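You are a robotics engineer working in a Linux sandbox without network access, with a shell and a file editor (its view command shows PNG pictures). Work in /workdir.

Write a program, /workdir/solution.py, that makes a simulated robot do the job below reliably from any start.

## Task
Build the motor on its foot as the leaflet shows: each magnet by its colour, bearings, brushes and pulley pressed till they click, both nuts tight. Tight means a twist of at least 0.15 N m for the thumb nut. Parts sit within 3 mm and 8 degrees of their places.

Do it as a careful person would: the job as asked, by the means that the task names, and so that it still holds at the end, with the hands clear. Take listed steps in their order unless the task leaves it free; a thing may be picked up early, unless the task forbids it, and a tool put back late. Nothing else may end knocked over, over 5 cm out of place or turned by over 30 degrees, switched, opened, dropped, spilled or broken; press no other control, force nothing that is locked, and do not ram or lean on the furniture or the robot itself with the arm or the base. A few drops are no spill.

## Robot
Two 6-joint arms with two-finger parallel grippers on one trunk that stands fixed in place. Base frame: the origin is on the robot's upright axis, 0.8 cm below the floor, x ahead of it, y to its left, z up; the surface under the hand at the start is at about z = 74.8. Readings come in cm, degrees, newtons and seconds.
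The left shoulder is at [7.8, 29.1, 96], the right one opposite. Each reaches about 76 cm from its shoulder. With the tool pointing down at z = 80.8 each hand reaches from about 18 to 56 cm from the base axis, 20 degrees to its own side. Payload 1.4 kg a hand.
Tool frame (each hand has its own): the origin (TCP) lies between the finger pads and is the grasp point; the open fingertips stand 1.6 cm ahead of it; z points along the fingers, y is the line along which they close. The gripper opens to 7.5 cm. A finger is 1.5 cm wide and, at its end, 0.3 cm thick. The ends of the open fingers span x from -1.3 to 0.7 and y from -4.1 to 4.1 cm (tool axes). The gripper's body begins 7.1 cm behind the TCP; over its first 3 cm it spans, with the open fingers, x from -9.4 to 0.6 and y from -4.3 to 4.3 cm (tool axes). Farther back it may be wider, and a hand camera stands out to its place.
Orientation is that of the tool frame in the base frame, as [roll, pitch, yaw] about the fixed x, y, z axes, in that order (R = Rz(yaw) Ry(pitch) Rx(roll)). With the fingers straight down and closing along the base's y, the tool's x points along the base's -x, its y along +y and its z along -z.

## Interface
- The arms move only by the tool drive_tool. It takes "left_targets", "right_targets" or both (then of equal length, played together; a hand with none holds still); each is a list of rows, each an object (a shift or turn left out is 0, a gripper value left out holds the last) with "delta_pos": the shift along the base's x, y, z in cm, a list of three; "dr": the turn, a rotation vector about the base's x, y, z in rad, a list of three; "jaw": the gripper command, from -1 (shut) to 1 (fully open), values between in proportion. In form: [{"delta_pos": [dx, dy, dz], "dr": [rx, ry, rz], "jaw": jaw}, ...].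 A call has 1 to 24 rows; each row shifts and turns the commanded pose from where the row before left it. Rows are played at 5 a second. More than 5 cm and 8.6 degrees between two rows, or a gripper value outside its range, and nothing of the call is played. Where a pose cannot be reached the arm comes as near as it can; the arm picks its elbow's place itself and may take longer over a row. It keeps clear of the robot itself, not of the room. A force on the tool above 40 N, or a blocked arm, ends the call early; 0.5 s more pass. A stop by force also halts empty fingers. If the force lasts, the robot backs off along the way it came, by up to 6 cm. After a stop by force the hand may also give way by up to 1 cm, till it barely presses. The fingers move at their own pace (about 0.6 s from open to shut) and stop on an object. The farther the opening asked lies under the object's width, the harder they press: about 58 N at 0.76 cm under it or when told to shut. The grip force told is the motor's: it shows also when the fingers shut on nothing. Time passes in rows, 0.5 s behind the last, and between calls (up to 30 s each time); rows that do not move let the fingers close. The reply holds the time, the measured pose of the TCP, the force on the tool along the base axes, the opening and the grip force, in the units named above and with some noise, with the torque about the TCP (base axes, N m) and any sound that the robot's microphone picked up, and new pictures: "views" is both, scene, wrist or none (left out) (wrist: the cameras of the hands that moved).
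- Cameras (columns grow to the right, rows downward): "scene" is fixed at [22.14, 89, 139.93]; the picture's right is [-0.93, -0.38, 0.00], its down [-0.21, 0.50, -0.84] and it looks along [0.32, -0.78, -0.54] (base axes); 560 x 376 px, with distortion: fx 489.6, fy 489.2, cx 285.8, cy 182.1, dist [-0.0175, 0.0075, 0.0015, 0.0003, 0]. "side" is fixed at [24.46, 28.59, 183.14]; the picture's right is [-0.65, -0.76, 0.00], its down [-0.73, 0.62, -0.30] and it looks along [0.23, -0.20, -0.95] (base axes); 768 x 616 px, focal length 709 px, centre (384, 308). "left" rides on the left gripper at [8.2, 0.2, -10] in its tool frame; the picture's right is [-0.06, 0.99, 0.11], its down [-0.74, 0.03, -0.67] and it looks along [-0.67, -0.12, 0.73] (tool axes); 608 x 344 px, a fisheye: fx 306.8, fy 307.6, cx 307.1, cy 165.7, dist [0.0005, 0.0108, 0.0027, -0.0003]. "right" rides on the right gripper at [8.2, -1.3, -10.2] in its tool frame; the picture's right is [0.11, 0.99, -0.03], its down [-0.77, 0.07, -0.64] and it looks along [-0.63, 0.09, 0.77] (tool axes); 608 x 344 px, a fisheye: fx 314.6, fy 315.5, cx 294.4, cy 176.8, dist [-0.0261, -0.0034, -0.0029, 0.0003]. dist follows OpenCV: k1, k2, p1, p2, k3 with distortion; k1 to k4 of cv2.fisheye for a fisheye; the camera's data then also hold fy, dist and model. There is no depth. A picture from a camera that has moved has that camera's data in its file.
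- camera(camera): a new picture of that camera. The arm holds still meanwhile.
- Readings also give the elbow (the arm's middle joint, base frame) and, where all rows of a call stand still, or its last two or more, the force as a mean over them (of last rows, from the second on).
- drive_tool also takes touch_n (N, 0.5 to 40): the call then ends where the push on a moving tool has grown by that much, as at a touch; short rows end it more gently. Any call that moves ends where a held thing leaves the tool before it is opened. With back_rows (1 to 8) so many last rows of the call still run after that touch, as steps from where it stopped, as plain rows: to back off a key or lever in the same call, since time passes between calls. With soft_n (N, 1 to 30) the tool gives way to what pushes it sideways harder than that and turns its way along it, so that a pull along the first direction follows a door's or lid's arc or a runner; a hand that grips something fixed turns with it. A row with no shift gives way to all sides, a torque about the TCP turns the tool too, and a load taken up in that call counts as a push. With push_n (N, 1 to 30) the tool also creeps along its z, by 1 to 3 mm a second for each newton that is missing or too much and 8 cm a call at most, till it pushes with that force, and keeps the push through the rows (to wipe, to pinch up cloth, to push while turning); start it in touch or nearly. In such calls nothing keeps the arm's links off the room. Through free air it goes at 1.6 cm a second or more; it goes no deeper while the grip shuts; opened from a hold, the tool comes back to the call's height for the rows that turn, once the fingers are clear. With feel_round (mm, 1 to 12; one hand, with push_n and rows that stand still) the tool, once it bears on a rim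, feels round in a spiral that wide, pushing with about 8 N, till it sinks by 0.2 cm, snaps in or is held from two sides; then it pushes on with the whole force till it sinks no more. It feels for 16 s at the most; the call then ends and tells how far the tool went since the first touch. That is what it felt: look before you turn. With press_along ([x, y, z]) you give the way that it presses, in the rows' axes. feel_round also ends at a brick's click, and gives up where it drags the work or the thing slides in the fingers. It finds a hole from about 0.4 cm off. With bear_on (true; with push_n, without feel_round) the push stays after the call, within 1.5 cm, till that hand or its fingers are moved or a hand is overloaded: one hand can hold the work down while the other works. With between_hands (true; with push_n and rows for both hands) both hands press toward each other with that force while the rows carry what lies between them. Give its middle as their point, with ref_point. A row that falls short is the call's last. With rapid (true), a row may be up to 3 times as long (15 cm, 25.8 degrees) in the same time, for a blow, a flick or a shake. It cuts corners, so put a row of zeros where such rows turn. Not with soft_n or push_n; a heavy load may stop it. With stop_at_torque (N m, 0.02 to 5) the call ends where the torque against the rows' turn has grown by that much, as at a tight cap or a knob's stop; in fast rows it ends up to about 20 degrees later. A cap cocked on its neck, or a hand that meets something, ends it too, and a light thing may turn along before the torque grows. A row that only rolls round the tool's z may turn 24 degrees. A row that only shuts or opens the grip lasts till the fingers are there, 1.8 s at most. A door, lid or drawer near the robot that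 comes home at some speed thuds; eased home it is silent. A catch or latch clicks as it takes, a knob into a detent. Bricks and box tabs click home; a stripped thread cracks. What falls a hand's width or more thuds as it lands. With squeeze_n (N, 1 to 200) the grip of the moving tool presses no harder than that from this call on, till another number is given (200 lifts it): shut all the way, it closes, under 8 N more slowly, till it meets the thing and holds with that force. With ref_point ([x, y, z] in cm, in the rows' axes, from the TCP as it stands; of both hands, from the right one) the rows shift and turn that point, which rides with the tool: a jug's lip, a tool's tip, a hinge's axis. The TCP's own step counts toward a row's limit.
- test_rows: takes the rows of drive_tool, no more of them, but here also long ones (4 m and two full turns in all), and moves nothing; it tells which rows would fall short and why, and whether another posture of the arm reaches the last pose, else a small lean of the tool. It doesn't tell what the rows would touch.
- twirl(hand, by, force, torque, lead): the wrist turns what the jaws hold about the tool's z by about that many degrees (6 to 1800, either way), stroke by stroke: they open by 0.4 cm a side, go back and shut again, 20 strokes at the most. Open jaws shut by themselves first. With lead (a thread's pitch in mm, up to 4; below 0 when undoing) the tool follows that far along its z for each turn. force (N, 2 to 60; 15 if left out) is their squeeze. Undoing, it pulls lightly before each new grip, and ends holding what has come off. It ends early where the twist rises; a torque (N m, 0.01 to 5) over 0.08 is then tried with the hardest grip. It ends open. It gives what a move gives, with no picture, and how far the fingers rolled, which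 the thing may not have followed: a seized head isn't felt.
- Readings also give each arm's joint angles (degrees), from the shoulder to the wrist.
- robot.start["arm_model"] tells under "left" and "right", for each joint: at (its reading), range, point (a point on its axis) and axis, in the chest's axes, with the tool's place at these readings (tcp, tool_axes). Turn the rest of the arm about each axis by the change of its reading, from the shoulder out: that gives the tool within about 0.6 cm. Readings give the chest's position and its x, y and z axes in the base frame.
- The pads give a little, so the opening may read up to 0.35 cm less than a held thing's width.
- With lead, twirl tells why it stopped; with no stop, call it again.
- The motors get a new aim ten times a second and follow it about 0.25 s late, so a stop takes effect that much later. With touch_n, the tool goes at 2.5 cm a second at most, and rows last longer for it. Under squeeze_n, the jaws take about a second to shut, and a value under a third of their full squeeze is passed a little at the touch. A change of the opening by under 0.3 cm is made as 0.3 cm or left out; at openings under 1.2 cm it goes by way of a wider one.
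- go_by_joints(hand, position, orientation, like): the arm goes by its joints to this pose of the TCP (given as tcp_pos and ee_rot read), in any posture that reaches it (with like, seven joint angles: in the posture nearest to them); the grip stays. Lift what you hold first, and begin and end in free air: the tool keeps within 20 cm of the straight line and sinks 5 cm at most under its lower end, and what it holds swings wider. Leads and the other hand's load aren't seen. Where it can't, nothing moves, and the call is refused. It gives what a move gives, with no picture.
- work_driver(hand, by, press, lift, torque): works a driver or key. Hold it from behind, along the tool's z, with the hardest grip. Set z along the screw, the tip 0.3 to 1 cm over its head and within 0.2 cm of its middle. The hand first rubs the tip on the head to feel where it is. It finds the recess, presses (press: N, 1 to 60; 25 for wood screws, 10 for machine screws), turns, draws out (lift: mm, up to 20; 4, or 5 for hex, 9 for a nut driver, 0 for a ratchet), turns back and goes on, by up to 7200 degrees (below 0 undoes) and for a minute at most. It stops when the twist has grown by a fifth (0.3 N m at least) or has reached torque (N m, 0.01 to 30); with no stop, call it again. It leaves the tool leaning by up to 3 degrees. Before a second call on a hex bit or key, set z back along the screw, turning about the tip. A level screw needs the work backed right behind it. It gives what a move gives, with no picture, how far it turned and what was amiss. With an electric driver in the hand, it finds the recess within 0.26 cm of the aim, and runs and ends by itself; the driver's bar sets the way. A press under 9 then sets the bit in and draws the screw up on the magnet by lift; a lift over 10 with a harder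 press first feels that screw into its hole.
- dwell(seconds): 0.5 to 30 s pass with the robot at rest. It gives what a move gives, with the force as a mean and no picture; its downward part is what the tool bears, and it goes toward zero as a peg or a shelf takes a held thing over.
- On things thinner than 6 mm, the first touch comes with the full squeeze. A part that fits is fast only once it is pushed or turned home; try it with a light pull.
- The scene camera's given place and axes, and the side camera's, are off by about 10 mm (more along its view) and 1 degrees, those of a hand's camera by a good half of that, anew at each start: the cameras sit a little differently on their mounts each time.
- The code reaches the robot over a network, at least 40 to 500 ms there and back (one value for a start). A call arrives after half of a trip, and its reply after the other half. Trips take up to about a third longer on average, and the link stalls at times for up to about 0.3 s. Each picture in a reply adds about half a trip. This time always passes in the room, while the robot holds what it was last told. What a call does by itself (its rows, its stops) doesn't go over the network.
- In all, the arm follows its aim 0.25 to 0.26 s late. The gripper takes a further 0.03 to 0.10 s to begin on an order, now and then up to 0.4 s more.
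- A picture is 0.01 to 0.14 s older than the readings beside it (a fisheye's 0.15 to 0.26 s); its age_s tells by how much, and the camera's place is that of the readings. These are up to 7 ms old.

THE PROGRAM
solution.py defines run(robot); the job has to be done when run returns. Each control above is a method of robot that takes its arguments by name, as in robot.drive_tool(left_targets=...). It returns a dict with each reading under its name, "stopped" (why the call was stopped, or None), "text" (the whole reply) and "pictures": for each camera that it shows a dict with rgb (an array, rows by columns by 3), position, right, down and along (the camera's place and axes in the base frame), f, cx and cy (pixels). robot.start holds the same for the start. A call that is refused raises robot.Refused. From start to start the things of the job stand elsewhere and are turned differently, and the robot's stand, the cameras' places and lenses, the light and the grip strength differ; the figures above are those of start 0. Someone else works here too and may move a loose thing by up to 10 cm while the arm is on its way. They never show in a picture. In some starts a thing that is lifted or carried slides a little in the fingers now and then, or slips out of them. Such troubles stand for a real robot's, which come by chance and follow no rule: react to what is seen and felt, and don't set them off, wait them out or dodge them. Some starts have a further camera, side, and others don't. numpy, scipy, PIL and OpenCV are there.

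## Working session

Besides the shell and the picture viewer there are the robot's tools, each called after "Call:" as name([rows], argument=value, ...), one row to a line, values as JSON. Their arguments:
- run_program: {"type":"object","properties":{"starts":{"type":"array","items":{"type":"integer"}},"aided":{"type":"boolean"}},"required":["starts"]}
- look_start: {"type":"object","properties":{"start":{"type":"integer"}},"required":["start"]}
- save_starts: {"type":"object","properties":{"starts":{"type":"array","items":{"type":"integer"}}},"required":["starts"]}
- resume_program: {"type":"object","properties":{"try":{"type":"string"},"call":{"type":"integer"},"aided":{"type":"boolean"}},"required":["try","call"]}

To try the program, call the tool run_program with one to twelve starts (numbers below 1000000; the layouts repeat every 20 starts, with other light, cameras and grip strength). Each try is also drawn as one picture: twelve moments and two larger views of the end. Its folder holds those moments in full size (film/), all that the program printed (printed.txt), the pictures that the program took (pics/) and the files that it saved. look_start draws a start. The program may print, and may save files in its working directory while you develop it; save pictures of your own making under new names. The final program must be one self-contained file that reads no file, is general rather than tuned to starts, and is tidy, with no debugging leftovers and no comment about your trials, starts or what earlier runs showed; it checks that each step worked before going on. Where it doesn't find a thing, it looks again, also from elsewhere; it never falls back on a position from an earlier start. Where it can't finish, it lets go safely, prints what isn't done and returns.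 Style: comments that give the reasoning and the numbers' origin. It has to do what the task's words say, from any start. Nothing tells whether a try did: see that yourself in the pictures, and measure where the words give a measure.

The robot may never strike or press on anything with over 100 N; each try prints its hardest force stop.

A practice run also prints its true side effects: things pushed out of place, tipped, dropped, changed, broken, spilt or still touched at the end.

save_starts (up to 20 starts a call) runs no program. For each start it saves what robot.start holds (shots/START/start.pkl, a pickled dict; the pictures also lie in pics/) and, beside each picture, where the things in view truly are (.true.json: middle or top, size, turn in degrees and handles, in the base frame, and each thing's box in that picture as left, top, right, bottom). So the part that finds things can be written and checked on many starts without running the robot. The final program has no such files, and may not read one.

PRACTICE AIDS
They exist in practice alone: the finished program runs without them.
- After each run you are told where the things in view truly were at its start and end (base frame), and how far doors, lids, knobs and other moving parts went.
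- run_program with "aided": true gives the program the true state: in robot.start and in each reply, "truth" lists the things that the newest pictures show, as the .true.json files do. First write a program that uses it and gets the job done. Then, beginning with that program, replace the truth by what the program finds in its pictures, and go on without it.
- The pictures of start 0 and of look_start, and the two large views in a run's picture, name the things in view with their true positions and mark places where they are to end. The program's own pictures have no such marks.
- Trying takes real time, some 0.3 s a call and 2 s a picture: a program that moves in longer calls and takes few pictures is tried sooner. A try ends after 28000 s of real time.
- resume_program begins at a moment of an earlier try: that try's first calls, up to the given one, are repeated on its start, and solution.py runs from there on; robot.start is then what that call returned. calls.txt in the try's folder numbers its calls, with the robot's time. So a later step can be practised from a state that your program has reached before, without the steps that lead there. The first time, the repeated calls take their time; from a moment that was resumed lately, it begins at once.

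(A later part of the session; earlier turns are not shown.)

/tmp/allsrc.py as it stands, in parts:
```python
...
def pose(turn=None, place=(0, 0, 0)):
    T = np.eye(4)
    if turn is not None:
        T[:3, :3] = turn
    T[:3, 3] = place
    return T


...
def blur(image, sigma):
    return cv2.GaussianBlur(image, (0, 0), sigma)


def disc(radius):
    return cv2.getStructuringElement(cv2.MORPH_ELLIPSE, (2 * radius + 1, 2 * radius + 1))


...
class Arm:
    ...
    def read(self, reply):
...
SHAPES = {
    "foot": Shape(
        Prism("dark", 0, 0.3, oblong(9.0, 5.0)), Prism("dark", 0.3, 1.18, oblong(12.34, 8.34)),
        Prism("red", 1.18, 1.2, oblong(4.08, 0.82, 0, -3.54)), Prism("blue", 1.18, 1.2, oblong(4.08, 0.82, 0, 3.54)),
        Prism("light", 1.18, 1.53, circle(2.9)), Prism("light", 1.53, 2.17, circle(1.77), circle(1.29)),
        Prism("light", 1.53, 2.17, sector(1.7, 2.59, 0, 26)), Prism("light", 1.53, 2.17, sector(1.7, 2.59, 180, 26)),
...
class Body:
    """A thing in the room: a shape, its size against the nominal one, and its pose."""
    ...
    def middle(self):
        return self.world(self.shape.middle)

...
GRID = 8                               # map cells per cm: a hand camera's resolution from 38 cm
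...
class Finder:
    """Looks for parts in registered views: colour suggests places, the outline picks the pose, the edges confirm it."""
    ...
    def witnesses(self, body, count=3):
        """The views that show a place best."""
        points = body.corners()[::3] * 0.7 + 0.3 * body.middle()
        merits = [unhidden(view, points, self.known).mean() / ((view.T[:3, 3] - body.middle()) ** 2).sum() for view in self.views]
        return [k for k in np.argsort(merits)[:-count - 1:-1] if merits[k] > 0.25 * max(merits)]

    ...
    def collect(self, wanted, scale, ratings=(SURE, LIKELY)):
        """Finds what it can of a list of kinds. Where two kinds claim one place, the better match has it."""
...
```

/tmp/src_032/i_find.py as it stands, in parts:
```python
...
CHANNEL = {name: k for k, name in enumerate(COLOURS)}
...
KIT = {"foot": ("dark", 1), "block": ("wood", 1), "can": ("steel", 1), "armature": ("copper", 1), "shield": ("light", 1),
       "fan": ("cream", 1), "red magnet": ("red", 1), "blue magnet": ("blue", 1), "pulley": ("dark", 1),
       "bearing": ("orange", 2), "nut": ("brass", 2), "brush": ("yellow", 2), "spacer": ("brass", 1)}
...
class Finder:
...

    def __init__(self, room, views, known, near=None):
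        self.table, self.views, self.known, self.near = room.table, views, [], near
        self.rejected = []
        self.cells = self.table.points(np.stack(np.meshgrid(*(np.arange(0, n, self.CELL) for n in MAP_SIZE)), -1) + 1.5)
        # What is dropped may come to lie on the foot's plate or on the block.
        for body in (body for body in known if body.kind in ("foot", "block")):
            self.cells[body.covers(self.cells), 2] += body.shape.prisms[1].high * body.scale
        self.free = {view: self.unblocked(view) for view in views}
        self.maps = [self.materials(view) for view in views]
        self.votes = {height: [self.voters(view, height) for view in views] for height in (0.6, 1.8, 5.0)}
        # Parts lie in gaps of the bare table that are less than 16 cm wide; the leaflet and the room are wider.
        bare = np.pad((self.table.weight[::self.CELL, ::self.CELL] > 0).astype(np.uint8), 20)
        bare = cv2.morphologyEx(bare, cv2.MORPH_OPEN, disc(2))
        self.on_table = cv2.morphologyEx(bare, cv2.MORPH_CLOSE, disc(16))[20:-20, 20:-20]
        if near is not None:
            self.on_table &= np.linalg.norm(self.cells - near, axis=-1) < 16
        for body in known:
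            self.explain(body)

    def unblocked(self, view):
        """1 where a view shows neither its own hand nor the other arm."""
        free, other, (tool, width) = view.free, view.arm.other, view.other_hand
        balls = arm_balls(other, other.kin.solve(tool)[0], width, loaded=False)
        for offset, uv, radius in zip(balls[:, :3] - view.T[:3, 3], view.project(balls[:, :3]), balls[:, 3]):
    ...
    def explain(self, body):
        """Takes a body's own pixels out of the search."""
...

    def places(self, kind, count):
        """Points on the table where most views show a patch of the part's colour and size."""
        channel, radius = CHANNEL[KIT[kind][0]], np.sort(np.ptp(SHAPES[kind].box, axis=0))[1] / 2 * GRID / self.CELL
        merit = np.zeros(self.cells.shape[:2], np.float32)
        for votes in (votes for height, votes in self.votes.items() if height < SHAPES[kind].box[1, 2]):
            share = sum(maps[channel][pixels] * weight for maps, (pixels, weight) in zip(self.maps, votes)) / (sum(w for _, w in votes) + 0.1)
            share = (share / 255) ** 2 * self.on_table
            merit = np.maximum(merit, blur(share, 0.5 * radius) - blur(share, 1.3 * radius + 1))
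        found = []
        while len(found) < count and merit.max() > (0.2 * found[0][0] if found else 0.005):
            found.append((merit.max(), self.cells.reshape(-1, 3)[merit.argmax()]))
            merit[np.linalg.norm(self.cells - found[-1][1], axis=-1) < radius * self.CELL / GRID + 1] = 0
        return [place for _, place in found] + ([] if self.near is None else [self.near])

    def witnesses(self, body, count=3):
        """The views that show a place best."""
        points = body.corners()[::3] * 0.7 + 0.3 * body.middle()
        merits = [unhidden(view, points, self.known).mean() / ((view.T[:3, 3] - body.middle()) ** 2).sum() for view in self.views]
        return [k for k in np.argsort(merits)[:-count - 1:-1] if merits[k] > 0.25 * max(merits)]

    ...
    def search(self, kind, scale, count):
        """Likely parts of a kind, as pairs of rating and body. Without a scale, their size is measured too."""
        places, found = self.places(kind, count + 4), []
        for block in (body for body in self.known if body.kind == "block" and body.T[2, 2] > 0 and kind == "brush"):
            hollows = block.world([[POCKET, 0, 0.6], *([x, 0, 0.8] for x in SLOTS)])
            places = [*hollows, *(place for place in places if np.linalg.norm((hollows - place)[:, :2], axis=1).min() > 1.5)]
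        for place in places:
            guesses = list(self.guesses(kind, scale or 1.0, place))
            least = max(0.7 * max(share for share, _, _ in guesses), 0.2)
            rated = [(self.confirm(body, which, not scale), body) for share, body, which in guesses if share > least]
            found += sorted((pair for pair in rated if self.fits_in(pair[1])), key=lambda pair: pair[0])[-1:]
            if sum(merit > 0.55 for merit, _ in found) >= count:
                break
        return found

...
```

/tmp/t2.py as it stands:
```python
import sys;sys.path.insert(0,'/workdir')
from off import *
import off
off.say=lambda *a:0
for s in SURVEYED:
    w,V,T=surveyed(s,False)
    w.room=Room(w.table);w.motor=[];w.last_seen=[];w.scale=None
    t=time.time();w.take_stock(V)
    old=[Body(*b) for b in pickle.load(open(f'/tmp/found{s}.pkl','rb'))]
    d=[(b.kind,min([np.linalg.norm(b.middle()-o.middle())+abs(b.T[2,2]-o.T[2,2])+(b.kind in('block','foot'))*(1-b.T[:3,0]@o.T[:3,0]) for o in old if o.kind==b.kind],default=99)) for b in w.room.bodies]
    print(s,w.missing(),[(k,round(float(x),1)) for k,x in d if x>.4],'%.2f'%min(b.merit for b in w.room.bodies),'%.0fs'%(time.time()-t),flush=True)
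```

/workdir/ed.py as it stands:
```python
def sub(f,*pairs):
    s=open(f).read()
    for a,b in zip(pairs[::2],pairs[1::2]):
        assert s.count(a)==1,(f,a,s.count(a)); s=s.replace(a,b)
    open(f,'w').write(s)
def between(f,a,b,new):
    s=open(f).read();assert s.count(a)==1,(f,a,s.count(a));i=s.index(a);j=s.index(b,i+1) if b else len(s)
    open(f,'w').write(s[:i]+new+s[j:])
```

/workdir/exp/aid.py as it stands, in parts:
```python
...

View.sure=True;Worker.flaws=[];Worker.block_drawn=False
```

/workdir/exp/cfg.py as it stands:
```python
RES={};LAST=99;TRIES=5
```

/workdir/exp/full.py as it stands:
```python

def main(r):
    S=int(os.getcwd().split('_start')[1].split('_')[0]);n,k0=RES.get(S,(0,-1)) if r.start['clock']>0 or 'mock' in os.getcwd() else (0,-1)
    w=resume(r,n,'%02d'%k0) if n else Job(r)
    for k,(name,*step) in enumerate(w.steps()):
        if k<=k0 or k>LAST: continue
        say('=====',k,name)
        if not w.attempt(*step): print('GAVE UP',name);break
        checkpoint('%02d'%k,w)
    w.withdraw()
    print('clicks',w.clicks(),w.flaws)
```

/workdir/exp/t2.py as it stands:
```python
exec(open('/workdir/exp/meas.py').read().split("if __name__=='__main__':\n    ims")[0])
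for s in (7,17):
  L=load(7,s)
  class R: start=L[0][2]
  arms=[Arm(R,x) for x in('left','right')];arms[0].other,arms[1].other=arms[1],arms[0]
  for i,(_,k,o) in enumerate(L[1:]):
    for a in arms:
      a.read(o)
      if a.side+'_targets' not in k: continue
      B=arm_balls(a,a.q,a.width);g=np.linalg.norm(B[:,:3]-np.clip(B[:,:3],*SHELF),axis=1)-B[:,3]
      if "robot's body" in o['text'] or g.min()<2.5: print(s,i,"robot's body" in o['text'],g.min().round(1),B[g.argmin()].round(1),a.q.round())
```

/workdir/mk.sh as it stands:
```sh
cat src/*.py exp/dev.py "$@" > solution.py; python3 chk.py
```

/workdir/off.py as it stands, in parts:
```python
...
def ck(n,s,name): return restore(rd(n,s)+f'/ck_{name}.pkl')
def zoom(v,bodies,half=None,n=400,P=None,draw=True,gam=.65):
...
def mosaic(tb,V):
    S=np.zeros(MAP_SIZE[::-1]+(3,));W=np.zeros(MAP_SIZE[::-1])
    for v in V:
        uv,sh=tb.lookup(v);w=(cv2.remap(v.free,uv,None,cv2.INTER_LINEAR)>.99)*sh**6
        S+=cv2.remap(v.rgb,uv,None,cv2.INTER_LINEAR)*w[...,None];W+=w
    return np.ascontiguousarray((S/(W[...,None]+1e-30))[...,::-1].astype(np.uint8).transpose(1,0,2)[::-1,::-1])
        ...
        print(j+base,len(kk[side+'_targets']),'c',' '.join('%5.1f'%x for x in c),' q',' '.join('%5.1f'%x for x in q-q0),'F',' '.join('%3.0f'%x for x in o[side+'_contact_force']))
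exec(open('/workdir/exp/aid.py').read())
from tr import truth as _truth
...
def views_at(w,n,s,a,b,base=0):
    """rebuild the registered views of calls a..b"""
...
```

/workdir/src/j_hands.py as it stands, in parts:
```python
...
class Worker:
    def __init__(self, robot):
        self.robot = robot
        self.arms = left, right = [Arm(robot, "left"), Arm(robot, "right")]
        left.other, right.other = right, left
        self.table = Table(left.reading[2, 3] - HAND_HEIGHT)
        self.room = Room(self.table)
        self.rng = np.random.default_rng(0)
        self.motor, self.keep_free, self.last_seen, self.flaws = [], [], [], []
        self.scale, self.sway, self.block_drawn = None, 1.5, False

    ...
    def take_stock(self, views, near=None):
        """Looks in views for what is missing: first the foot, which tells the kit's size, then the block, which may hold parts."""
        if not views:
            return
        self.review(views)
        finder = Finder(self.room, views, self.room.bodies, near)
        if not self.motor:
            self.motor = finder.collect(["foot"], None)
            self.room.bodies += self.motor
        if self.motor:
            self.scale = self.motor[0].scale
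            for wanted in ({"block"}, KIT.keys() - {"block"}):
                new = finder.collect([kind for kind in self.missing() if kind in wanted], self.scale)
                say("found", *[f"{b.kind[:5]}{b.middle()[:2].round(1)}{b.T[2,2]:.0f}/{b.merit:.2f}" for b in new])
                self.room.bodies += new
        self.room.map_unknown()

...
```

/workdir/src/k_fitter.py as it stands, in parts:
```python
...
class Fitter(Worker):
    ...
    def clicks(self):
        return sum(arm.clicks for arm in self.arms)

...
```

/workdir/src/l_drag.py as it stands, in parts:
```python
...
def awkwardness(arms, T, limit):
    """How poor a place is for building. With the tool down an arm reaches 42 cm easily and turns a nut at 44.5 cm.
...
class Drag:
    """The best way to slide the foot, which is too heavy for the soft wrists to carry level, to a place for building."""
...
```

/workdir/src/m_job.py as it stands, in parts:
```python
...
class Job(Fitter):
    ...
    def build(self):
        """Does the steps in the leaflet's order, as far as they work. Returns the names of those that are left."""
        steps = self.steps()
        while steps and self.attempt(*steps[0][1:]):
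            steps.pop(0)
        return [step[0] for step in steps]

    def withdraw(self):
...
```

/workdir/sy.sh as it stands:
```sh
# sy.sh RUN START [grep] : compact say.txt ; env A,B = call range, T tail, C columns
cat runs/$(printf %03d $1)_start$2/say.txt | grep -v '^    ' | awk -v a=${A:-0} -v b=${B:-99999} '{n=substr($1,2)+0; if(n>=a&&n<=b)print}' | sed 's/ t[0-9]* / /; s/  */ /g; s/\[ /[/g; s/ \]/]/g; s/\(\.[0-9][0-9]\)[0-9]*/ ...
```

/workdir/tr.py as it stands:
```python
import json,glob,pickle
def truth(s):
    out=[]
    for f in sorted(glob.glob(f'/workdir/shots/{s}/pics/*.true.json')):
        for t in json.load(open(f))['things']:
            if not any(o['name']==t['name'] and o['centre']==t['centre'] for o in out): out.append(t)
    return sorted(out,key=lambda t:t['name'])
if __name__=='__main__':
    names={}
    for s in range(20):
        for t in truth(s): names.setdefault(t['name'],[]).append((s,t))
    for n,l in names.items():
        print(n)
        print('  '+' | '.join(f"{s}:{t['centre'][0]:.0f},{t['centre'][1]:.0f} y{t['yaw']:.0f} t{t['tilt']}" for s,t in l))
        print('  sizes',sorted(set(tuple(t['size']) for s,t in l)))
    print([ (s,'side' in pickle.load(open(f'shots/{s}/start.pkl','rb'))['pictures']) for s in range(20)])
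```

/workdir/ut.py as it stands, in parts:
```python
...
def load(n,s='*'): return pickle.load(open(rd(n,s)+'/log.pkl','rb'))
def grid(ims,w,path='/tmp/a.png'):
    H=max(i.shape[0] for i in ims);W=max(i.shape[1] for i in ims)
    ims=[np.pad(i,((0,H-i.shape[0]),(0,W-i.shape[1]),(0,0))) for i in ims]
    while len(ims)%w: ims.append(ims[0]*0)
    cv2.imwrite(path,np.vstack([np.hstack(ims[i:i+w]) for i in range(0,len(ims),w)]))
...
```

```bash
cd /workdir && export OMP_NUM_THREADS=1 && cat > t_.py <<'E'
from ed import *
between('src/i_find.py','    def places(self, kind, count):','    def witnesses','''    def places(self, kind, channel, count):
        """Points on the table where most views show a patch of a material that has the part's size."""
        radius = np.sort(np.ptp(SHAPES[kind].box, axis=0))[1] / 2 * GRID / self.CELL
        merit = np.zeros(self.cells.shape[:2], np.float32)
        for votes in (votes for height, votes in self.votes.items() if height < SHAPES[kind].box[1, 2]):
            share = sum(maps[channel][pixels] * weight for maps, (pixels, weight) in zip(self.maps, votes)) / (sum(w for _, w in votes) + 0.1)
            share = (share / 255) ** 2 * self.on_table
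            merit = np.maximum(merit, blur(share, 0.5 * radius) - blur(share, 1.3 * radius + 1))
        found = []
        while len(found) < count and merit.max() > (0.2 * found[0][0] if found else 0.005):
            found.append((merit.max(), self.cells.reshape(-1, 3)[merit.argmax()]))
            merit[np.linalg.norm(self.cells - found[-1][1], axis=-1) < radius * self.CELL / GRID + 1] = 0
        return [place for _, place in found]

''')
sub('src/i_find.py','''        places, found = self.places(kind, count + 4), []
''','''        places, found = self.places(kind, CHANNEL[KIT[kind][0]], count + 4), []
        # In some light a part's colour is off; once most parts are known, whatever else isn't table is worth a try.
        for place in self.places(kind, -1, 3 * (len(self.known) > 10)) + [self.near] * (self.near is not None):
            if all(np.linalg.norm(place - other) > 1 for other in places):
                places.append(place)
''','''        self.on_table = cv2.morphologyEx(bare, cv2.MORPH_CLOSE, disc(16))[20:-20, 20:-20]
''','''        self.on_table = cv2.erode(cv2.dilate(bare, disc(16)), disc(18))[20:-20, 20:-20]
''')
E
python3 t_.py; sh sy.sh 32 20 'LOOK|found|CHECKPOINT 00' | head -12; grep -n "^GRID\|GRID =" src/*.py
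```

```text
#43 found block[59.8 -11.6]1/.69
#43 found blue [66.9 17.3]0/.75 pulle[31.1 21.3]1/.72 nut[42. -18.6]1/.67 nut[52.3 -20.7]1/.66 space[52. -12.4]1/.65 armat[44. -2.2]1/.63 beari[47.2 -
#43 LOOK AGAIN ['fan'] None
#83 found
#83 found
#83 CHECKPOINT 00
#1745 FAILURE no fan is found ['fit_fan', 'onto_shaft', 'bring'] <foot [35.2 .1] y-178 t0 [74.8 84.2]> <ture [35.2 .1] y-3 t0 [76.6 87.3]> <acer [35.2
#1756 LOOK AGAIN ['fan'] None
#1798 found
#1798 found
#1798 FAILURE no fan is found ['fit_fan', 'onto_shaft', 'bring'] <foot [35.2 .1] y-178 t0 [74.8 84.2]> <ture [35.2 .1] y-3 t0 [76.6 87.3]> <acer [35.2
#1810 LOOK AGAIN ['fan'] None
src/e_table.py:5:GRID = 8                               # map cells per cm: a hand camera's resolution from 38 cm
```

```bash
cd /workdir && export OMP_NUM_THREADS=1 && cat > t_.py <<'E'
exec(open('/workdir/off.py').read())
for a,b in ((0,43),(44,83),(1757,1798)):
    w=ck(32,20,'00' if a<100 else '14');V=views_at(w,32,20,a,b)
    f=Finder(w.room,V,w.room.bodies)
    print(np.array(f.places('fan',CHANNEL['cream'],5))[:,:2].tolist(),np.array(f.places('fan',-1,5))[:,:2].tolist())
    print([(b.kind,b.middle(),b.merit) for b in f.collect(['fan'],w.scale)])
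E
python3 t_.py 2>&1 | sed 's/\(\.[0-9]\)[0-9]*/\1/g'| head -20 &
cat > /tmp/t5.py <<'E'
exec(open('/workdir/off.py').read())
w=ck(32,38,'00');t=time.time()
for limit in (3,):
    d=Drag(w.room,w.arms,w.motor,limit,w.rng);print(d.cost,d.way[:,:2,3].T,[b.kind for b in d.blockers],awkwardness(w.arms,d.way[-1],30),d.grasp.width,time.time()-t)
E
cd /workdir; OMP_NUM_THREADS=1 python3 /tmp/t5.py 2>&1 | tail -5; wait
```

```text
13.043634180653275 [[53.37 49.09 45.32 42.05 39.29 37.02 35.26 34.01 33.25 33.  ]
 [25.72 25.48 24.75 23.53 21.82 19.63 16.96 13.79 10.14  6.  ]] ['bearing', 'can', 'shield', 'armature'] 0.9225000000165606 3.740830505934388 7.914584636688232
[[72.1, -10.8], [49.6, -6.3], [70.6, -59.8], [70.1, 31.1], [66.1, -67.8]] [[72.1, -10.8], [48.1, -55.8], [20.6, -56.3], [44.6, -56.3], [61.1, -64.8]]
[]
[[72.1, -10.8], [49.6, -6.3], [66.1, -67.8], [70.1, 31.1], [68.1, 47.6]] [[21.1, -58.8], [72.1, -10.8], [25.6, -59.8], [49.1, -55.8], [45.1, -56.8]]
[('fan', array([68.6 , 47.5, 75.6 ]), 0.4)]
[[72.1, -10.8], [63.1, -67.8], [71.6, -58.8], [49.6, -6.3], [70.1, 31.1]] [[20.6, -58.8], [72.1, -10.8], [49.1, -54.8], [25.6, -60.3], [45.6, -54.8]]
[]
```

```bash
cd /workdir && export OMP_NUM_THREADS=1 && cat > t_.py <<'E'
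exec(open('/workdir/off.py').read())
w=ck(32,20,'00');V=views_at(w,32,20,0,43)
f=Finder(w.room,V,w.room.bodies)
def sh(ch,h):
    votes=f.votes[h]
    return sum(maps[ch][pixels] * weight for maps, (pixels, weight) in zip(f.maps, votes)) / (sum(w for _, w in votes) + 0.1)
o=lambda a:np.ascontiguousarray(np.swapaxes(a,0,1)[::-1,::-1])
im=np.dstack([f.on_table*90,sh(CHANNEL['cream'],.6),sh(-1,.6)*.6]).astype(np.uint8)
M=mosaic(w.table,V);M=cv2.resize(M,None,fx=.6,fy=.6,interpolation=cv2.INTER_AREA)
b=Body('fan',pose(None,[68.4,47.5,w.table.z]),w.scale)
Z=np.hstack([zoom(V[k],[b],6,M.shape[1]//4,draw=False) for k in (f.witnesses(b,4)*4)[:4]]);Z=cv2.resize(Z,(M.shape[1],Z.shape[0]))
cv2.imwrite('/tmp/a.png',np.vstack([M,cv2.resize(o(im),M.shape[1::-1]),Z]))
E
python3 t_.py 2>&1 | head
```

```text
(no output)
```

View /tmp/a.png

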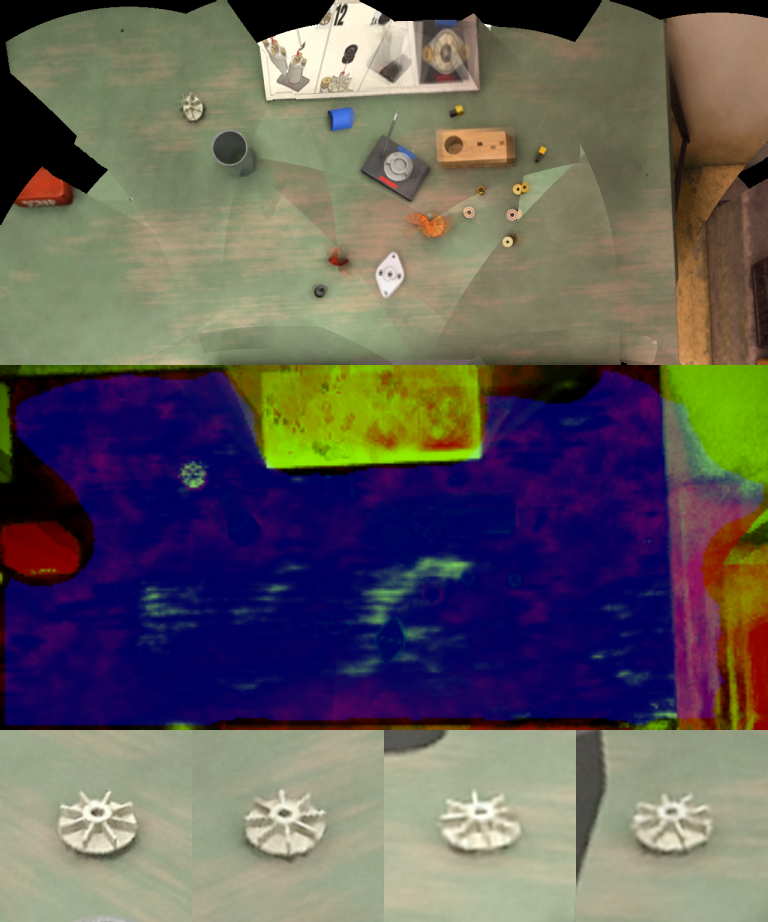

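```bash
cd /workdir && export OMP_NUM_THREADS=1 && cat > t_.py <<'E'
from ed import *
sub('src/i_find.py','''        self.on_table = cv2.erode(cv2.dilate(bare, disc(16)), disc(18))[20:-20, 20:-20]
        if near is not None:
            self.on_table &= np.linalg.norm(self.cells - near, axis=-1) < 16
        for body in known:
            self.explain(body)
''','''        for body in known:
            self.explain(body)
        wide = cv2.dilate(cv2.erode((self.share(-1, 0.6) > 0.6).astype(np.uint8), disc(16)), disc(22))
        self.on_table = cv2.morphologyEx(bare, cv2.MORPH_CLOSE, disc(16))[20:-20, 20:-20] > wide
        if near is not None:
            self.on_table &= np.linalg.norm(self.cells - near, axis=-1) < 16
''','''    def places(self, kind, channel, count):''','''    def share(self, channel, height):
        """For each cell, the share of the views that show a material at some height over it."""
        votes = self.votes[height]
        return sum(maps[channel][pixels] * weight for maps, (pixels, weight) in zip(self.maps, votes)) / (sum(w for _, w in votes) + 0.1) / 255

    def places(self, kind, channel, count):''','''        for votes in (votes for height, votes in self.votes.items() if height < SHAPES[kind].box[1, 2]):
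            share = sum(maps[channel][pixels] * weight for maps, (pixels, weight) in zip(self.maps, votes)) / (sum(w for _, w in votes) + 0.1)
            share = (share / 255) ** 2 * self.on_table
''','''        for height in (height for height in self.votes if height < SHAPES[kind].box[1, 2]):
            share = self.share(channel, height) ** 2 * self.on_table
''','''        places, found = self.places(kind, CHANNEL[KIT[kind][0]], count + 4), []
        # In some light a part's colour is off; once most parts are known, whatever else isn't table is worth a try.
        for place in self.places(kind, -1, 3 * (len(self.known) > 10)) + [self.near] * (self.near is not None):
''','''        # In some light a part's colour is off; once most parts are known, whatever else isn't table is worth a try too.
        more = 4 * (len(self.known) > 12)
        places, found = self.places(kind, CHANNEL[KIT[kind][0]], count + 4 + more), []
        for place in self.places(kind, -1, more) + [self.near] * (self.near is not None):
''')
E
python3 t_.py; cat > t_.py <<'E'
exec(open('/workdir/off.py').read())
for a,b in ((0,43),(44,83),(1757,1798)):
    w=ck(32,20,'00' if a<100 else '14');V=views_at(w,32,20,a,b)
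    f=Finder(w.room,V,w.room.bodies)
    print(np.array(f.places('fan',CHANNEL['cream'],5))[:,:2].tolist(),np.array(f.places('fan',-1,5))[:,:2].tolist())
    print([(b.kind,b.middle(),b.merit,np.array(b.info)) for b in f.collect(['fan'],w.scale)],[(m,np.array(b.info)) for m,b in f.rejected])
E
python3 t_.py 2>&1 | sed 's/\(\.[0-9][0-9]\)[0-9]*/\1/g'| head -20; (python3 /tmp/t2.py > /tmp/t2.out 2>&1 &)
```

```text
[[70.18, 30.18], [49.68, -6.31], [66.18, -67.81], [68.18, 47.68], [72.68, 32.68]] [[70.68, 30.68], [60.68, -65.31], [32.68, -56.31], [19.68, -55.81], [60.18, -55.31]]
[('fan', array([68.6 , 47.57, 75.6 ]), 0.48, array([0.43, 0.55]))] [(np.float64(0.13), array([0.57, 0.18])), (np.float64(0.13), array([0.57, 0.17])), (np.float64(0.09), array([0.57, 0.14])), (np.float64(0.04), array([0.2 , 0.11])), (np.float64(0.02), array([0.3 , 0.06])), (np.float64(0.00), array([0.4 , 0.03])), (np.float64(0.00), array([0.41, 0.03])), (np.float64(0.00), array([0.31, 0.02])), (np.float64(0.00), array([0.42, 0.02])), (np.float64(0.00), array([0.43, 0.01]))]
[[70.68, 30.68], [67.18, -67.81], [49.68, -6.31], [66.68, -71.31], [71.18, -60.31]] [[65.68, -53.81], [28.18, -60.31], [70.68, 30.68], [20.18, -59.81], [24.68, -60.31]]
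[('fan', array([68.6 , 47.58, 75.6 ]), 0.49, array([0.44, 0.56]))] [(np.float64(0.12), array([0.56, 0.17])), (np.float64(0.10), array([0.53, 0.13])), (np.float64(0.09), array([0.53, 0.14])), (np.float64(0.04), array([0.27, 0.09])), (np.float64(0.02), array([0.21, 0.06])), (np.float64(0.01), array([0.45, 0.04])), (np.float64(0.00), array([0.42, 0.03])), (np.float64(0.00), array([0.43, 0.03])), (np.float64(0.00), array([0.38, 0.01])), (np.float64(0.00), array([0.44, 0.01]))]
[[70.68, 30.68], [61.18, -66.81], [49.68, -6.31], [64.18, -68.81], [83.68, -52.81]] [[70.68, 30.68], [20.18, -59.81], [25.68, -60.81], [49.18, -54.31], [45.68, -54.81]]
[('fan', array([68.58, 47.57, 75.6 ]), 0.47, array([0.4 , 0.56]))] [(np.float64(0.10), array([0.56, 0.15])), (np.float64(0.09), array([0.55, 0.14])), (np.float64(0.07), array([0.26, 0.14])), (np.float64(0.05), array([0.35, 0.1 ])), (np.float64(0.00), array([0.41, 0.03])), (np.float64(0.00), array([0.36, 0.01])), (np.float64(0.00), array([0.42, 0.01])), (np.float64(0.00), array([0.42, 0.01])), (np.float64(0.00), array([0.41, 0.01]))]
```

```bash
cd /workdir && export OMP_NUM_THREADS=1 && cat > t_.py <<'E'
from ed import *
sub('src/i_find.py','''    def __init__(self, room, views, known, near=None):
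        self.table, self.views, self.known, self.near = room.table, views, [], near
''','''    def __init__(self, room, views, known, near=None, effort=1):
        self.table, self.views, self.known, self.near, self.effort = room.table, views, [], near, effort
''','more = 4 * (len(self.known) > 12)','more = 4 * self.effort * (len(self.known) > 12 and self.near is None)',
'(0.2 * found[0][0] if found else 0.005)','(0.2 / self.effort * found[0][0] if found else 0.005)')
sub('src/j_hands.py','finder = Finder(self.room, views, self.room.bodies, near)','''self.sweeps += near is None
        finder = Finder(self.room, views, self.room.bodies, near, min(self.sweeps, 4))''',
'self.scale, self.sway, self.block_drawn = None, 1.5, False','self.scale, self.sway, self.sweeps, self.block_drawn = None, 1.5, 0, False')
sub('exp/aid.py','View.sure=True;','View.sure=True;Worker.sweeps=1;')
sub('src/m_job.py','''        return [step[0] for step in steps]
''','''        # Two bearings, two magnets, two brushes and the pulley snap home.
        if not steps and not self.flaws and self.clicks() < 7:
            self.flaws.append("a part that had snapped home was heard to come loose")
        return [step[0] for step in steps]
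''')
E
python3 t_.py; sh mk.sh exp/aid.py exp/full.py exp/cfg.py; sh mkall.sh 18; cat /tmp/t2.out
```

```text
S18: GAVE UP tightening the nuts|drag 13.2 [36.99 18.79] [33. 3.] -0 w 3.7 ['bearing', 'shield', 'bearing', 'can', 'armature'] 6s|FAILURE the nut doesn't come tight ['tighten_nuts', 'tn', 'turn_nut']| #4933
0 [] [] 0.50 45s
1 [] [] 0.49 46s
2 [] [] 0.55 39s
3 [] [] 0.57 30s
4 [] [] 0.60 34s
5 [] [] 0.46 74s
6 [] [] 0.42 47s
7 [] [] 0.58 34s
8 [] [] 0.53 44s
9 [] [] 0.54 50s
10 [] [] 0.56 30s
11 [] [] 0.49 45s
12 [] [] 0.51 37s
13 [] [] 0.54 39s
```

```bash
cd /workdir && sleep 60; tail -2 /tmp/t2.out; pgrep -f t2.py; sh mk.sh exp/aid.py exp/full.py exp/cfg.py; df -h /workdir | tail -1
```

```text
14 [] [] 0.55 32s
18 [] [] 0.51 61s
/dev/vda        252G   14G   68G  17% /
```

Call:
run_program(starts=[58,40,50,41,22,52,53,55,56], aided=true)

```text
start 58: the program ran to its end; ended at 2938 s after 1879 calls; force stops 0; side effects: none; picture: runs/033_start58/film.png
truly, at the start (base frame, cm): motor foot middle [52.9, 26.3, 79.4], turned 16.0 degrees; copper armature middle [38.0, 4.5, 80.1], turned 159.0 degrees; brass spacer middle [48.9, -1.1, 74.7], turned -6.0 degrees; steel motor can middle [35.1, 29.3, 77.6], turned 137.0 degrees; end shield middle [37.0, 16.8, 75.0], turned -102.0 degrees; cooling fan middle [44.9, 68.3, 75.3], turned 19.0 degrees; ball bearing middle [44.0, 9.0, 74.7], turned 158.0 degrees; red magnet middle [54.1, -15.4, 75.1], turned 76.0 degrees; blue magnet middle [42.7, 48.5, 75.1], turned 96.0 degrees; ball bearing middle [44.0, 21.7, 74.7], turned 112.0 degrees; yellow carbon brush middle [60.9, 14.2, 74.7], turned 10.0 degrees; yellow carbon brush middle [62.8, 10.7, 74.7], turned -58.0 degrees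; thumb nut middle [55.9, 35.7, 75.0], turned 119.0 degrees; thumb nut middle [54.1, -2.2, 75.0], turned -25.0 degrees; black pulley middle [46.1, 40.7, 75.0], turned -4.0 degrees
truly, at the end (base frame, cm): motor foot middle [34.5, 8.4, 79.4], turned -1.0 degrees; copper armature middle [34.4, 8.4, 82.0], turned 161.0 degrees; brass spacer middle [34.5, 8.4, 82.1], turned -4.0 degrees; steel motor can middle [34.4, 8.4, 79.3], turned 80.0 degrees; end shield middle [34.5, 8.3, 83.3], turned -1.0 degrees; cooling fan middle [34.5, 8.4, 85.4], turned -41.0 degrees; ball bearing middle [34.5, 8.4, 76.5], turned 77.0 degrees; red magnet middle [34.5, 6.6, 78.3], turned 1.0 degrees; ball bearing middle [34.5, 8.3, 83.9], turned 99.0 degrees; yellow carbon brush middle [34.4, 6.3, 83.3], turned 177.0 degrees; yellow carbon brush middle [34.5, 10.4, 83.3], turned -2.0 degrees; thumb nut middle [30.3, 8.5, 84.1], turned 11.0 degrees; thumb nut middle [38.6, 8.4, 84.1], turned 146.0 degrees; black pulley middle [34.4, 8.4, 87.2], turned 25.0 degrees; parts block middle [55.3, 10.7, 75.6], turned -76.0 degrees
clicks 7 []

start 40: the program ran to its end; ended at 3100 s after 1817 calls; force stops 0; side effects: none; picture: runs/033_start40/film.png
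truly, at the start (base frame, cm): motor foot middle [56.0, 5.6, 79.5], turned -121.0 degrees; copper armature middle [43.8, -2.1, 80.2], turned 1.0 degrees; brass spacer middle [51.8, -12.3, 75.2], turned -32.0 degrees; steel motor can middle [57.6, 37.4, 77.9], turned -99.0 degrees; end shield middle [34.4, 6.6, 75.5], turned -11.0 degrees; cooling fan middle [68.2, 47.6, 75.8], turned 114.0 degrees; ball bearing middle [47.2, -9.5, 75.2], turned -47.0 degrees; red magnet middle [37.0, 17.5, 77.0], turned -90.0 degrees; blue magnet middle [66.6, 17.4, 75.6], turned 10.0 degrees; ball bearing middle [47.1, -19.1, 75.2], turned -102.0 degrees; yellow carbon brush middle [67.9, -7.0, 75.2], turned 21.0 degrees; yellow carbon brush middle [59.2, -24.3, 75.2], turned 62.0 degrees; thumb nut middle [52.2, -20.5, 75.5], turned -167.0 degrees; thumb nut middle [41.8, -18.5, 75.5], turned 65.0 degrees; black pulley middle [30.8, 21.4, 75.5], turned -92.0 degrees; parts block middle [59.7, -11.5, 76.0], turned -87.0 degrees
truly, at the end (base frame, cm): motor foot middle [35.4, 0.3, 79.5], turned -175.0 degrees; copper armature middle [35.4, 0.3, 82.0], turned -2.0 degrees; brass spacer middle [35.4, 0.3, 82.0], turned 73.0 degrees; steel motor can middle [35.4, 0.3, 79.4], turned -176.0 degrees; end shield middle [35.4, 0.3, 83.1], turned 5.0 degrees; cooling fan middle [35.4, 0.3, 85.1], turned 9.0 degrees; ball bearing middle [35.4, 0.3, 76.9], turned 1.0 degrees; red magnet middle [35.3, 2.0, 78.6], turned -174.0 degrees; blue magnet middle [35.6, -1.4, 78.6], turned -174.0 degrees; ball bearing middle [35.4, 0.3, 83.7], turned -67.0 degrees; yellow carbon brush middle [35.3, 2.2, 83.1], turned 3.0 degrees; yellow carbon brush middle [35.6, -1.6, 83.1], turned -176.0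 degrees; thumb nut middle [39.3, 0.6, 83.9], turned 10.0 degrees; thumb nut middle [31.6, 0.0, 83.9], turned -87.0 degrees; black pulley middle [35.4, 0.3, 86.8], turned -94.0 degrees
clicks 7 []

start 50: the program ran to its end; ended at 3040 s after 1758 calls; force stops 0; side effects: none; picture: runs/033_start50/film.png
truly, at the start (base frame, cm): motor foot middle [50.3, 16.5, 78.8], turned -154.0 degrees; copper armature middle [42.0, -7.0, 79.5], turned 178.0 degrees; brass spacer middle [64.0, 24.6, 74.4], turned -23.0 degrees; steel motor can middle [52.1, 40.1, 77.1], turned 51.0 degrees; end shield middle [31.4, 38.2, 74.6], turned 120.0 degrees; cooling fan middle [32.7, 25.8, 75.0], turned 23.0 degrees; ball bearing middle [37.9, 11.4, 74.4], turned 112.0 degrees; red magnet middle [43.4, 63.9, 74.7], turned -34.0 degrees; blue magnet middle [53.0, 32.6, 74.7], turned 81.0 degrees; ball bearing middle [55.2, 6.5, 74.4], turned -177.0 degrees; yellow carbon brush middle [68.6, 19.4, 74.4], turned -63.0 degrees; yellow carbon brush middle [68.1, 9.9, 74.4], turned -68.0 degrees; thumb nut middle [48.0, -0.5, 74.6], turned -148.0 degrees; thumb nut middle [59.2, -11.3, 74.6], turned 105.0 degrees; black pulley middle [61.5, 57.6, 74.7], turned 4.0 degrees
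truly, at the end (base frame, cm): motor foot middle [34.9, 4.1, 78.8], turned -169.0 degrees; copper armature middle [34.9, 4.1, 81.4], turned 178.0 degrees; brass spacer middle [34.9, 4.0, 81.4], turned -102.0 degrees; steel motor can middle [34.8, 4.1, 78.7], turned -83.0 degrees; end shield middle [34.9, 4.1, 82.6], turned 10.0 degrees; cooling fan middle [34.9, 4.1, 84.6], turned 61.0 degrees; ball bearing middle [34.9, 4.1, 83.1], turned 145.0 degrees; red magnet middle [34.5, 5.8, 77.8], turned -169.0 degrees; blue magnet middle [35.2, 2.4, 77.8], turned -169.0 degrees; ball bearing middle [34.9, 4.1, 76.1], turned -157.0 degrees; yellow carbon brush middle [35.2, 2.1, 82.6], turned -170.0 degrees; yellow carbon brush middle [34.5, 6.1, 82.6], turned 10.0 degrees; thumb nut middle [31.0, 3.3, 83.4], turned -144.0 degrees; thumb nut middle [38.8, 4.9, 83.4], turned -3.0 degrees; black pulley middle [34.9, 4.1, 86.4], turned -59.0 degrees
clicks 7 []

start 41: the program ran to its end; ended at 2576 s after 1708 calls; force stops 0; side effects: none; picture: runs/033_start41/film.png
truly, at the start (base frame, cm): motor foot middle [54.9, -9.0, 78.1], turned -102.0 degrees; copper armature middle [38.0, -29.0, 78.8], turned -38.0 degrees; brass spacer middle [35.5, -38.9, 73.7], turned -147.0 degrees; steel motor can middle [43.1, -5.1, 76.4], turned -51.0 degrees; end shield middle [64.3, 6.6, 73.9], turned -54.0 degrees; cooling fan middle [59.6, 25.0, 74.3], turned -93.0 degrees; ball bearing middle [37.8, -13.1, 73.7], turned -141.0 degrees; red magnet middle [63.9, -9.7, 74.0], turned -59.0 degrees; blue magnet middle [42.0, -41.0, 74.0], turned -70.0 degrees; ball bearing middle [49.4, -32.6, 73.7], turned 49.0 degrees; yellow carbon brush middle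 [61.3, -23.8, 74.3], turned -130.0 degrees; yellow carbon brush middle [59.7, -32.8, 75.5], turned 80.0 degrees; thumb nut middle [34.3, -35.0, 73.9], turned 80.0 degrees; thumb nut middle [39.2, 4.9, 73.9], turned 130.0 degrees; black pulley middle [50.8, 9.6, 74.0], turned -120.0 degrees; parts block middle [60.6, -27.9, 74.5], turned -100.0 degrees
truly, at the end (base frame, cm): motor foot middle [36.7, -4.4, 78.1], turned 169.0 degrees; copper armature middle [36.7, -4.4, 80.6], turned -29.0 degrees; brass spacer middle [36.7, -4.5, 80.6], turned -23.0 degrees; steel motor can middle [36.7, -4.5, 78.0], turned -91.0 degrees; end shield middle [36.7, -4.4, 81.8], turned -11.0 degrees; cooling fan middle [36.7, -4.4, 83.7], turned -141.0 degrees; ball bearing middle [36.7, -4.4, 75.4], turned -142.0 degrees; red magnet middle [37.1, -2.8, 77.1], turned 170.0 degrees; blue magnet middle [36.4, -6.1, 77.1], turned 170.0 degrees; ball bearing middle [36.7, -4.4, 82.3], turned 109.0 degrees; yellow carbon brush middle [37.1, -2.5, 81.7], turned -10.0 degrees; yellow carbon brush middle [36.3, -6.4, 81.7], turned 171.0 degrees; thumb nut middle [40.6, -5.2, 82.6], turned -127.0 degrees; thumb nut middle [32.9, -3.7, 82.6], turned -167.0 degrees; black pulley middle [36.7, -4.4, 85.5], turned -157.0 degrees; parts block middle [60.6, -28.0, 74.5], turned -101.0 degrees
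clicks 7 []

start 22: the program ran to its end; ended at 2792 s after 1762 calls; force stops 0; side effects: none; picture: runs/033_start22/film.png
truly, at the start (base frame, cm): motor foot middle [53.7, -5.9, 79.5], turned -179.0 degrees; copper armature middle [40.4, -13.0, 80.2], turned 43.0 degrees; brass spacer middle [61.8, 38.8, 75.1], turned -130.0 degrees; steel motor can middle [50.1, 30.0, 77.8], turned -7.0 degrees; end shield middle [37.4, 12.6, 75.4], turned -119.0 degrees; cooling fan middle [57.0, -36.5, 75.7], turned 17.0 degrees; ball bearing middle [44.5, -20.9, 75.1], turned -28.0 degrees; red magnet middle [54.3, 5.4, 76.9], turned -69.0 degrees; blue magnet middle [45.7, 18.9, 75.5], turned -139.0 degrees; ball bearing middle [30.7, -30.2, 75.1], turned 3.0 degrees; yellow carbon brush middle [61.1, -23.4, 77.0], turned 129.0 degrees; yellow carbon brush middle [63.8, -26.7, 77.0], turned -44.0 degrees; thumb nut middle [42.1, -4.2, 75.4], turned -98.0 degrees; thumb nut middle [62.6, -39.7, 75.4], turned 180.0 degrees; black pulley middle [43.8, 34.2, 75.4], turned 142.0 degrees; scrap tray middle [50.7, 64.0, 76.0], turned -83.0 degrees
truly, at the end (base frame, cm): motor foot middle [34.7, -0.4, 79.5], turned 178.0 degrees; copper armature middle [34.6, -0.4, 82.0], turned 140.0 degrees; brass spacer middle [34.7, -0.4, 82.1], turned 137.0 degrees; steel motor can middle [34.6, -0.4, 79.5], turned -50.0 degrees; end shield middle [34.6, -0.4, 83.2], turned 177.0 degrees; cooling fan middle [34.6, -0.4, 85.2], turned 80.0 degrees; ball bearing middle [34.7, -0.4, 76.9], turned 13.0 degrees; red magnet middle [34.7, 1.3, 78.6], turned 179.0 degrees; blue magnet middle [34.6, -2.1, 78.6], turned -180.0 degrees; ball bearing middle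 [34.6, -0.4, 83.8], turned -23.0 degrees; yellow carbon brush middle [34.7, 1.6, 83.2], turned 175.0 degrees; yellow carbon brush middle [34.5, -2.4, 83.2], turned -4.0 degrees; thumb nut middle [30.7, -0.3, 84.0], turned 153.0 degrees; thumb nut middle [38.6, -0.5, 84.0], turned 154.0 degrees; black pulley middle [34.6, -0.4, 87.0], turned 62.0 degrees; scrap tray middle [50.7, 64.0, 76.0], turned -83.0 degrees
Trouble: the nut isn't where it was.
clicks 7 []

start 52: the program ran to its end; ended at 3023 s after 1789 calls; force stops 0; side effects: none; picture: runs/033_start52/film.png
truly, at the start (base frame, cm): motor foot middle [62.0, 12.2, 78.1], turned -15.0 degrees; copper armature middle [48.2, -7.0, 78.7], turned -7.0 degrees; brass spacer middle [33.2, 22.8, 74.0], turned -59.0 degrees; steel motor can middle [51.2, 36.7, 76.5], turned -94.0 degrees; end shield middle [42.6, 24.3, 74.3], turned -167.0 degrees; cooling fan middle [50.7, 2.4, 74.6], turned 53.0 degrees; ball bearing middle [54.3, -17.4, 74.0], turned 156.0 degrees; red magnet middle [57.0, 0.6, 74.4], turned -17.0 degrees; blue magnet middle [68.2, 30.1, 74.4], turned 62.0 degrees; ball bearing middle [48.4, -22.0, 74.0], turned -19.0 degrees; yellow carbon brush middle [63.0, -8.0, 74.6], turned 72.0 degrees; yellow carbon brush middle [65.0, -16.8, 75.7], turned 100.0 degrees; thumb nut middle [44.6, 14.2, 74.3], turned -162.0 degrees; thumb nut middle [37.3, 37.3, 74.3], turned -146.0 degrees; black pulley middle [39.7, -12.2, 74.3], turned -104.0 degrees
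truly, at the end (base frame, cm): motor foot middle [36.4, 3.4, 78.1], turned 4.0 degrees; copper armature middle [36.4, 3.4, 80.4], turned 92.0 degrees; steel motor can middle [36.4, 3.4, 78.0], turned -121.0 degrees; end shield middle [36.4, 3.4, 81.5], turned -176.0 degrees; cooling fan middle [36.4, 3.4, 83.3], turned -6.0 degrees; ball bearing middle [36.4, 3.4, 75.6], turned -171.0 degrees; red magnet middle [36.5, 1.8, 77.2], turned 6.0 degrees; blue magnet middle [36.2, 5.0, 77.2], turned 4.0 degrees; ball bearing middle [36.4, 3.4, 82.0], turned -8.0 degrees; yellow carbon brush middle [36.5, 1.5, 81.5], turned -177.0 degrees; yellow carbon brush middle [36.2, 5.2, 81.5], turned -176.0 degrees; thumb nut middle [40.0, 3.7, 82.2], turned 173.0 degrees; thumb nut middle [32.7, 3.1, 82.2], turned 65.0 degrees; black pulley middle [36.4, 3.4, 84.9], turned -94.0 degrees
Trouble: the fan isn't where it was.
clicks 7 []

start 53: the program ran to its end; ended at 3540 s after 1809 calls; force stops 0; side effects: none; picture: runs/033_start53/film.png
truly, at the start (base frame, cm): motor foot middle [58.5, 15.2, 79.4], turned -10.0 degrees; copper armature middle [51.4, -25.7, 80.1], turned -125.0 degrees; brass spacer middle [37.5, -6.5, 75.2], turned 127.0 degrees; steel motor can middle [39.1, 37.3, 77.8], turned -111.0 degrees; end shield middle [49.8, 37.1, 75.5], turned -66.0 degrees; cooling fan middle [34.7, 49.7, 75.8], turned -88.0 degrees; ball bearing middle [40.1, 13.1, 75.2], turned -13.0 degrees; red magnet middle [60.8, 30.2, 75.6], turned -31.0 degrees; blue magnet middle [39.0, 56.8, 75.6], turned 9.0 degrees; ball bearing middle [42.9, -11.0, 75.2], turned 59.0 degrees; yellow carbon brush middle [63.7, 3.0, 75.8], turned 172.0 degrees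; yellow carbon brush middle [68.1, -10.0, 75.2], turned -28.0 degrees; thumb nut middle [50.7, -6.1, 75.5], turned -105.0 degrees; thumb nut middle [61.8, -18.1, 75.5], turned -91.0 degrees; black pulley middle [41.3, 26.5, 75.5], turned -95.0 degrees; parts block middle [62.6, -1.1, 76.0], turned -109.0 degrees
truly, at the end (base frame, cm): motor foot middle [36.7, 4.3, 79.4], turned 4.0 degrees; copper armature middle [36.7, 4.3, 81.8], turned -83.0 degrees; brass spacer middle [36.7, 4.3, 81.9], turned -109.0 degrees; steel motor can middle [36.7, 4.3, 79.4], turned -163.0 degrees; end shield middle [36.7, 4.2, 83.0], turned 4.0 degrees; cooling fan middle [34.7, 49.7, 75.8], turned -88.0 degrees; ball bearing middle [36.7, 4.3, 76.9], turned -117.0 degrees; red magnet middle [36.8, 2.6, 78.5], turned 4.0 degrees; blue magnet middle [36.6, 5.9, 78.5], turned 6.0 degrees; ball bearing middle [36.7, 4.2, 83.5], turned 37.0 degrees; yellow carbon brush middle [63.3, 4.9, 75.8], turned 140.0 degrees; yellow carbon brush middle [36.8, 2.4, 83.0], turned -178.0 degrees; thumb nut middle [50.7, -6.1, 75.5], turned -105.0 degrees; thumb nut middle [61.8, -18.1, 75.5], turned -91.0 degrees; black pulley middle [41.3, 26.5, 75.5], turned -95.0 degrees
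Trouble: the brush can't be brought into a good grasp.
Trouble: the brush isn't found again.
Trouble: the brush isn't found again.
Trouble: no brush is found.
Trouble: no brush is found.
Trouble: no brush is found.
Trouble: no brush is found.
Trouble: no brush is found.
GAVE UP the second brush
clicks 5 []

start 55: the program ran to its end; ended at 3182 s after 2073 calls; force stops 0; side effects: none; picture: runs/033_start55/film.png
truly, at the start (base frame, cm): motor foot middle [53.8, 0.2, 78.8], turned -56.0 degrees; copper armature middle [61.1, 20.4, 79.5], turned -14.0 degrees; brass spacer middle [40.8, -11.8, 74.3], turned -159.0 degrees; steel motor can middle [34.3, 19.3, 77.1], turned 105.0 degrees; end shield middle [35.2, -7.0, 74.6], turned 73.0 degrees; cooling fan middle [38.3, 36.1, 74.9], turned -82.0 degrees; ball bearing middle [50.5, -22.0, 74.3], turned -82.0 degrees; red magnet middle [44.2, 21.5, 74.7], turned -49.0 degrees; blue magnet middle [38.3, 27.7, 74.7], turned -17.0 degrees; ball bearing middle [42.0, -24.4, 74.3], turned -18.0 degrees; yellow carbon brush middle [58.6, -12.0, 74.9], turned -42.0 degrees; yellow carbon brush middle [59.8, -21.9, 76.2], turned 96.0 degrees; thumb nut middle [46.1, -8.6, 74.6], turned 1.0 degrees; thumb nut middle [42.5, -0.7, 74.6], turned 165.0 degrees; black pulley middle [56.2, 36.2, 74.6], turned 164.0 degrees; parts block middle [59.3, -16.7, 75.1], turned -84.0 degrees
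truly, at the end (base frame, cm): motor foot middle [36.7, 6.1, 78.8], turned -2.0 degrees; copper armature middle [36.6, 6.0, 81.3], turned -60.0 degrees; brass spacer middle [36.7, 6.1, 81.4], turned -91.0 degrees; steel motor can middle [36.6, 6.0, 78.7], turned 98.0 degrees; end shield middle [36.6, 6.0, 82.6], turned 178.0 degrees; cooling fan middle [36.6, 6.0, 84.6], turned -130.0 degrees; ball bearing middle [36.6, 6.0, 83.1], turned -67.0 degrees; red magnet middle [36.6, 4.3, 77.8], turned -1.0 degrees; blue magnet middle [36.7, 7.8, 77.8], turned -3.0 degrees; ball bearing middle [36.7, 6.1, 76.1], turned -38.0 degrees; yellow carbon brush middle [36.7, 8.0, 82.6], turned -3.0 degrees; yellow carbon brush middle [36.5, 4.0, 82.6], turned 178.0 degrees; thumb nut middle [40.7, 5.9, 83.4], turned 48.0 degrees; thumb nut middle [32.7, 6.2, 83.4], turned -100.0 degrees; black pulley middle [36.6, 6.0, 86.4], turned 37.0 degrees; parts block middle [59.1, -16.7, 75.1], turned -84.0 degrees
Trouble: the red magnet isn't where it was.
clicks 7 []

start 56: the program ran to its end; ended at 2762 s after 1806 calls; force stops 0; side effects: none; picture: runs/033_start56/film.png
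truly, at the start (base frame, cm): motor foot middle [52.2, -8.4, 79.0], turned 105.0 degrees; copper armature middle [36.6, -3.7, 79.7], turned 94.0 degrees; brass spacer middle [51.4, -44.9, 74.4], turned 85.0 degrees; steel motor can middle [42.7, 33.4, 77.3], turned 146.0 degrees; end shield middle [67.7, 8.0, 74.7], turned 92.0 degrees; cooling fan middle [61.4, 11.5, 75.1], turned 58.0 degrees; ball bearing middle [48.6, -25.0, 74.4], turned 157.0 degrees; red magnet middle [40.4, 7.5, 74.8], turned -176.0 degrees; blue magnet middle [53.6, 5.0, 74.8], turned -103.0 degrees; ball bearing middle [35.0, -28.1, 74.4], turned -65.0 degrees; yellow carbon brush middle [58.9, -25.3, 76.4], turned 116.0 degrees; yellow carbon brush middle [60.8, -29.2, 76.4], turned 110.0 degrees; thumb nut middle [38.4, -40.3, 74.7], turned 41.0 degrees; thumb nut middle [33.1, -10.4, 74.7], turned -118.0 degrees; black pulley middle [66.9, 37.3, 74.8], turned 11.0 degrees; parts block middle [58.5, -24.5, 75.3], turned -64.0 degrees
truly, at the end (base frame, cm): motor foot middle [37.1, -0.5, 79.0], turned -179.0 degrees; copper armature middle [37.1, -0.5, 81.6], turned 70.0 degrees; brass spacer middle [37.0, -0.6, 81.7], turned -132.0 degrees; steel motor can middle [37.0, -0.5, 79.0], turned 118.0 degrees; end shield middle [37.0, -0.5, 82.9], turned 0.0 degrees; cooling fan middle [37.0, -0.5, 84.9], turned 55.0 degrees; ball bearing middle [37.1, -0.5, 76.2], turned -165.0 degrees; red magnet middle [37.1, 1.3, 78.0], turned -179.0 degrees; blue magnet middle [37.1, -2.3, 78.0], turned -179.0 degrees; ball bearing middle [37.0, -0.5, 83.5], turned -69.0 degrees; yellow carbon brush middle [37.0, 1.5, 82.9], turned -177.0 degrees; yellow carbon brush middle [37.0, -2.6, 82.9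], turned 178.0 degrees; thumb nut middle [41.2, -0.5, 83.7], turned 97.0 degrees; thumb nut middle [33.0, -0.6, 83.7], turned 150.0 degrees; black pulley middle [37.1, -0.5, 86.8], turned -100.0 degrees; parts block middle [58.3, -24.6, 75.3], turned -64.0 degrees
clicks 7 []
```

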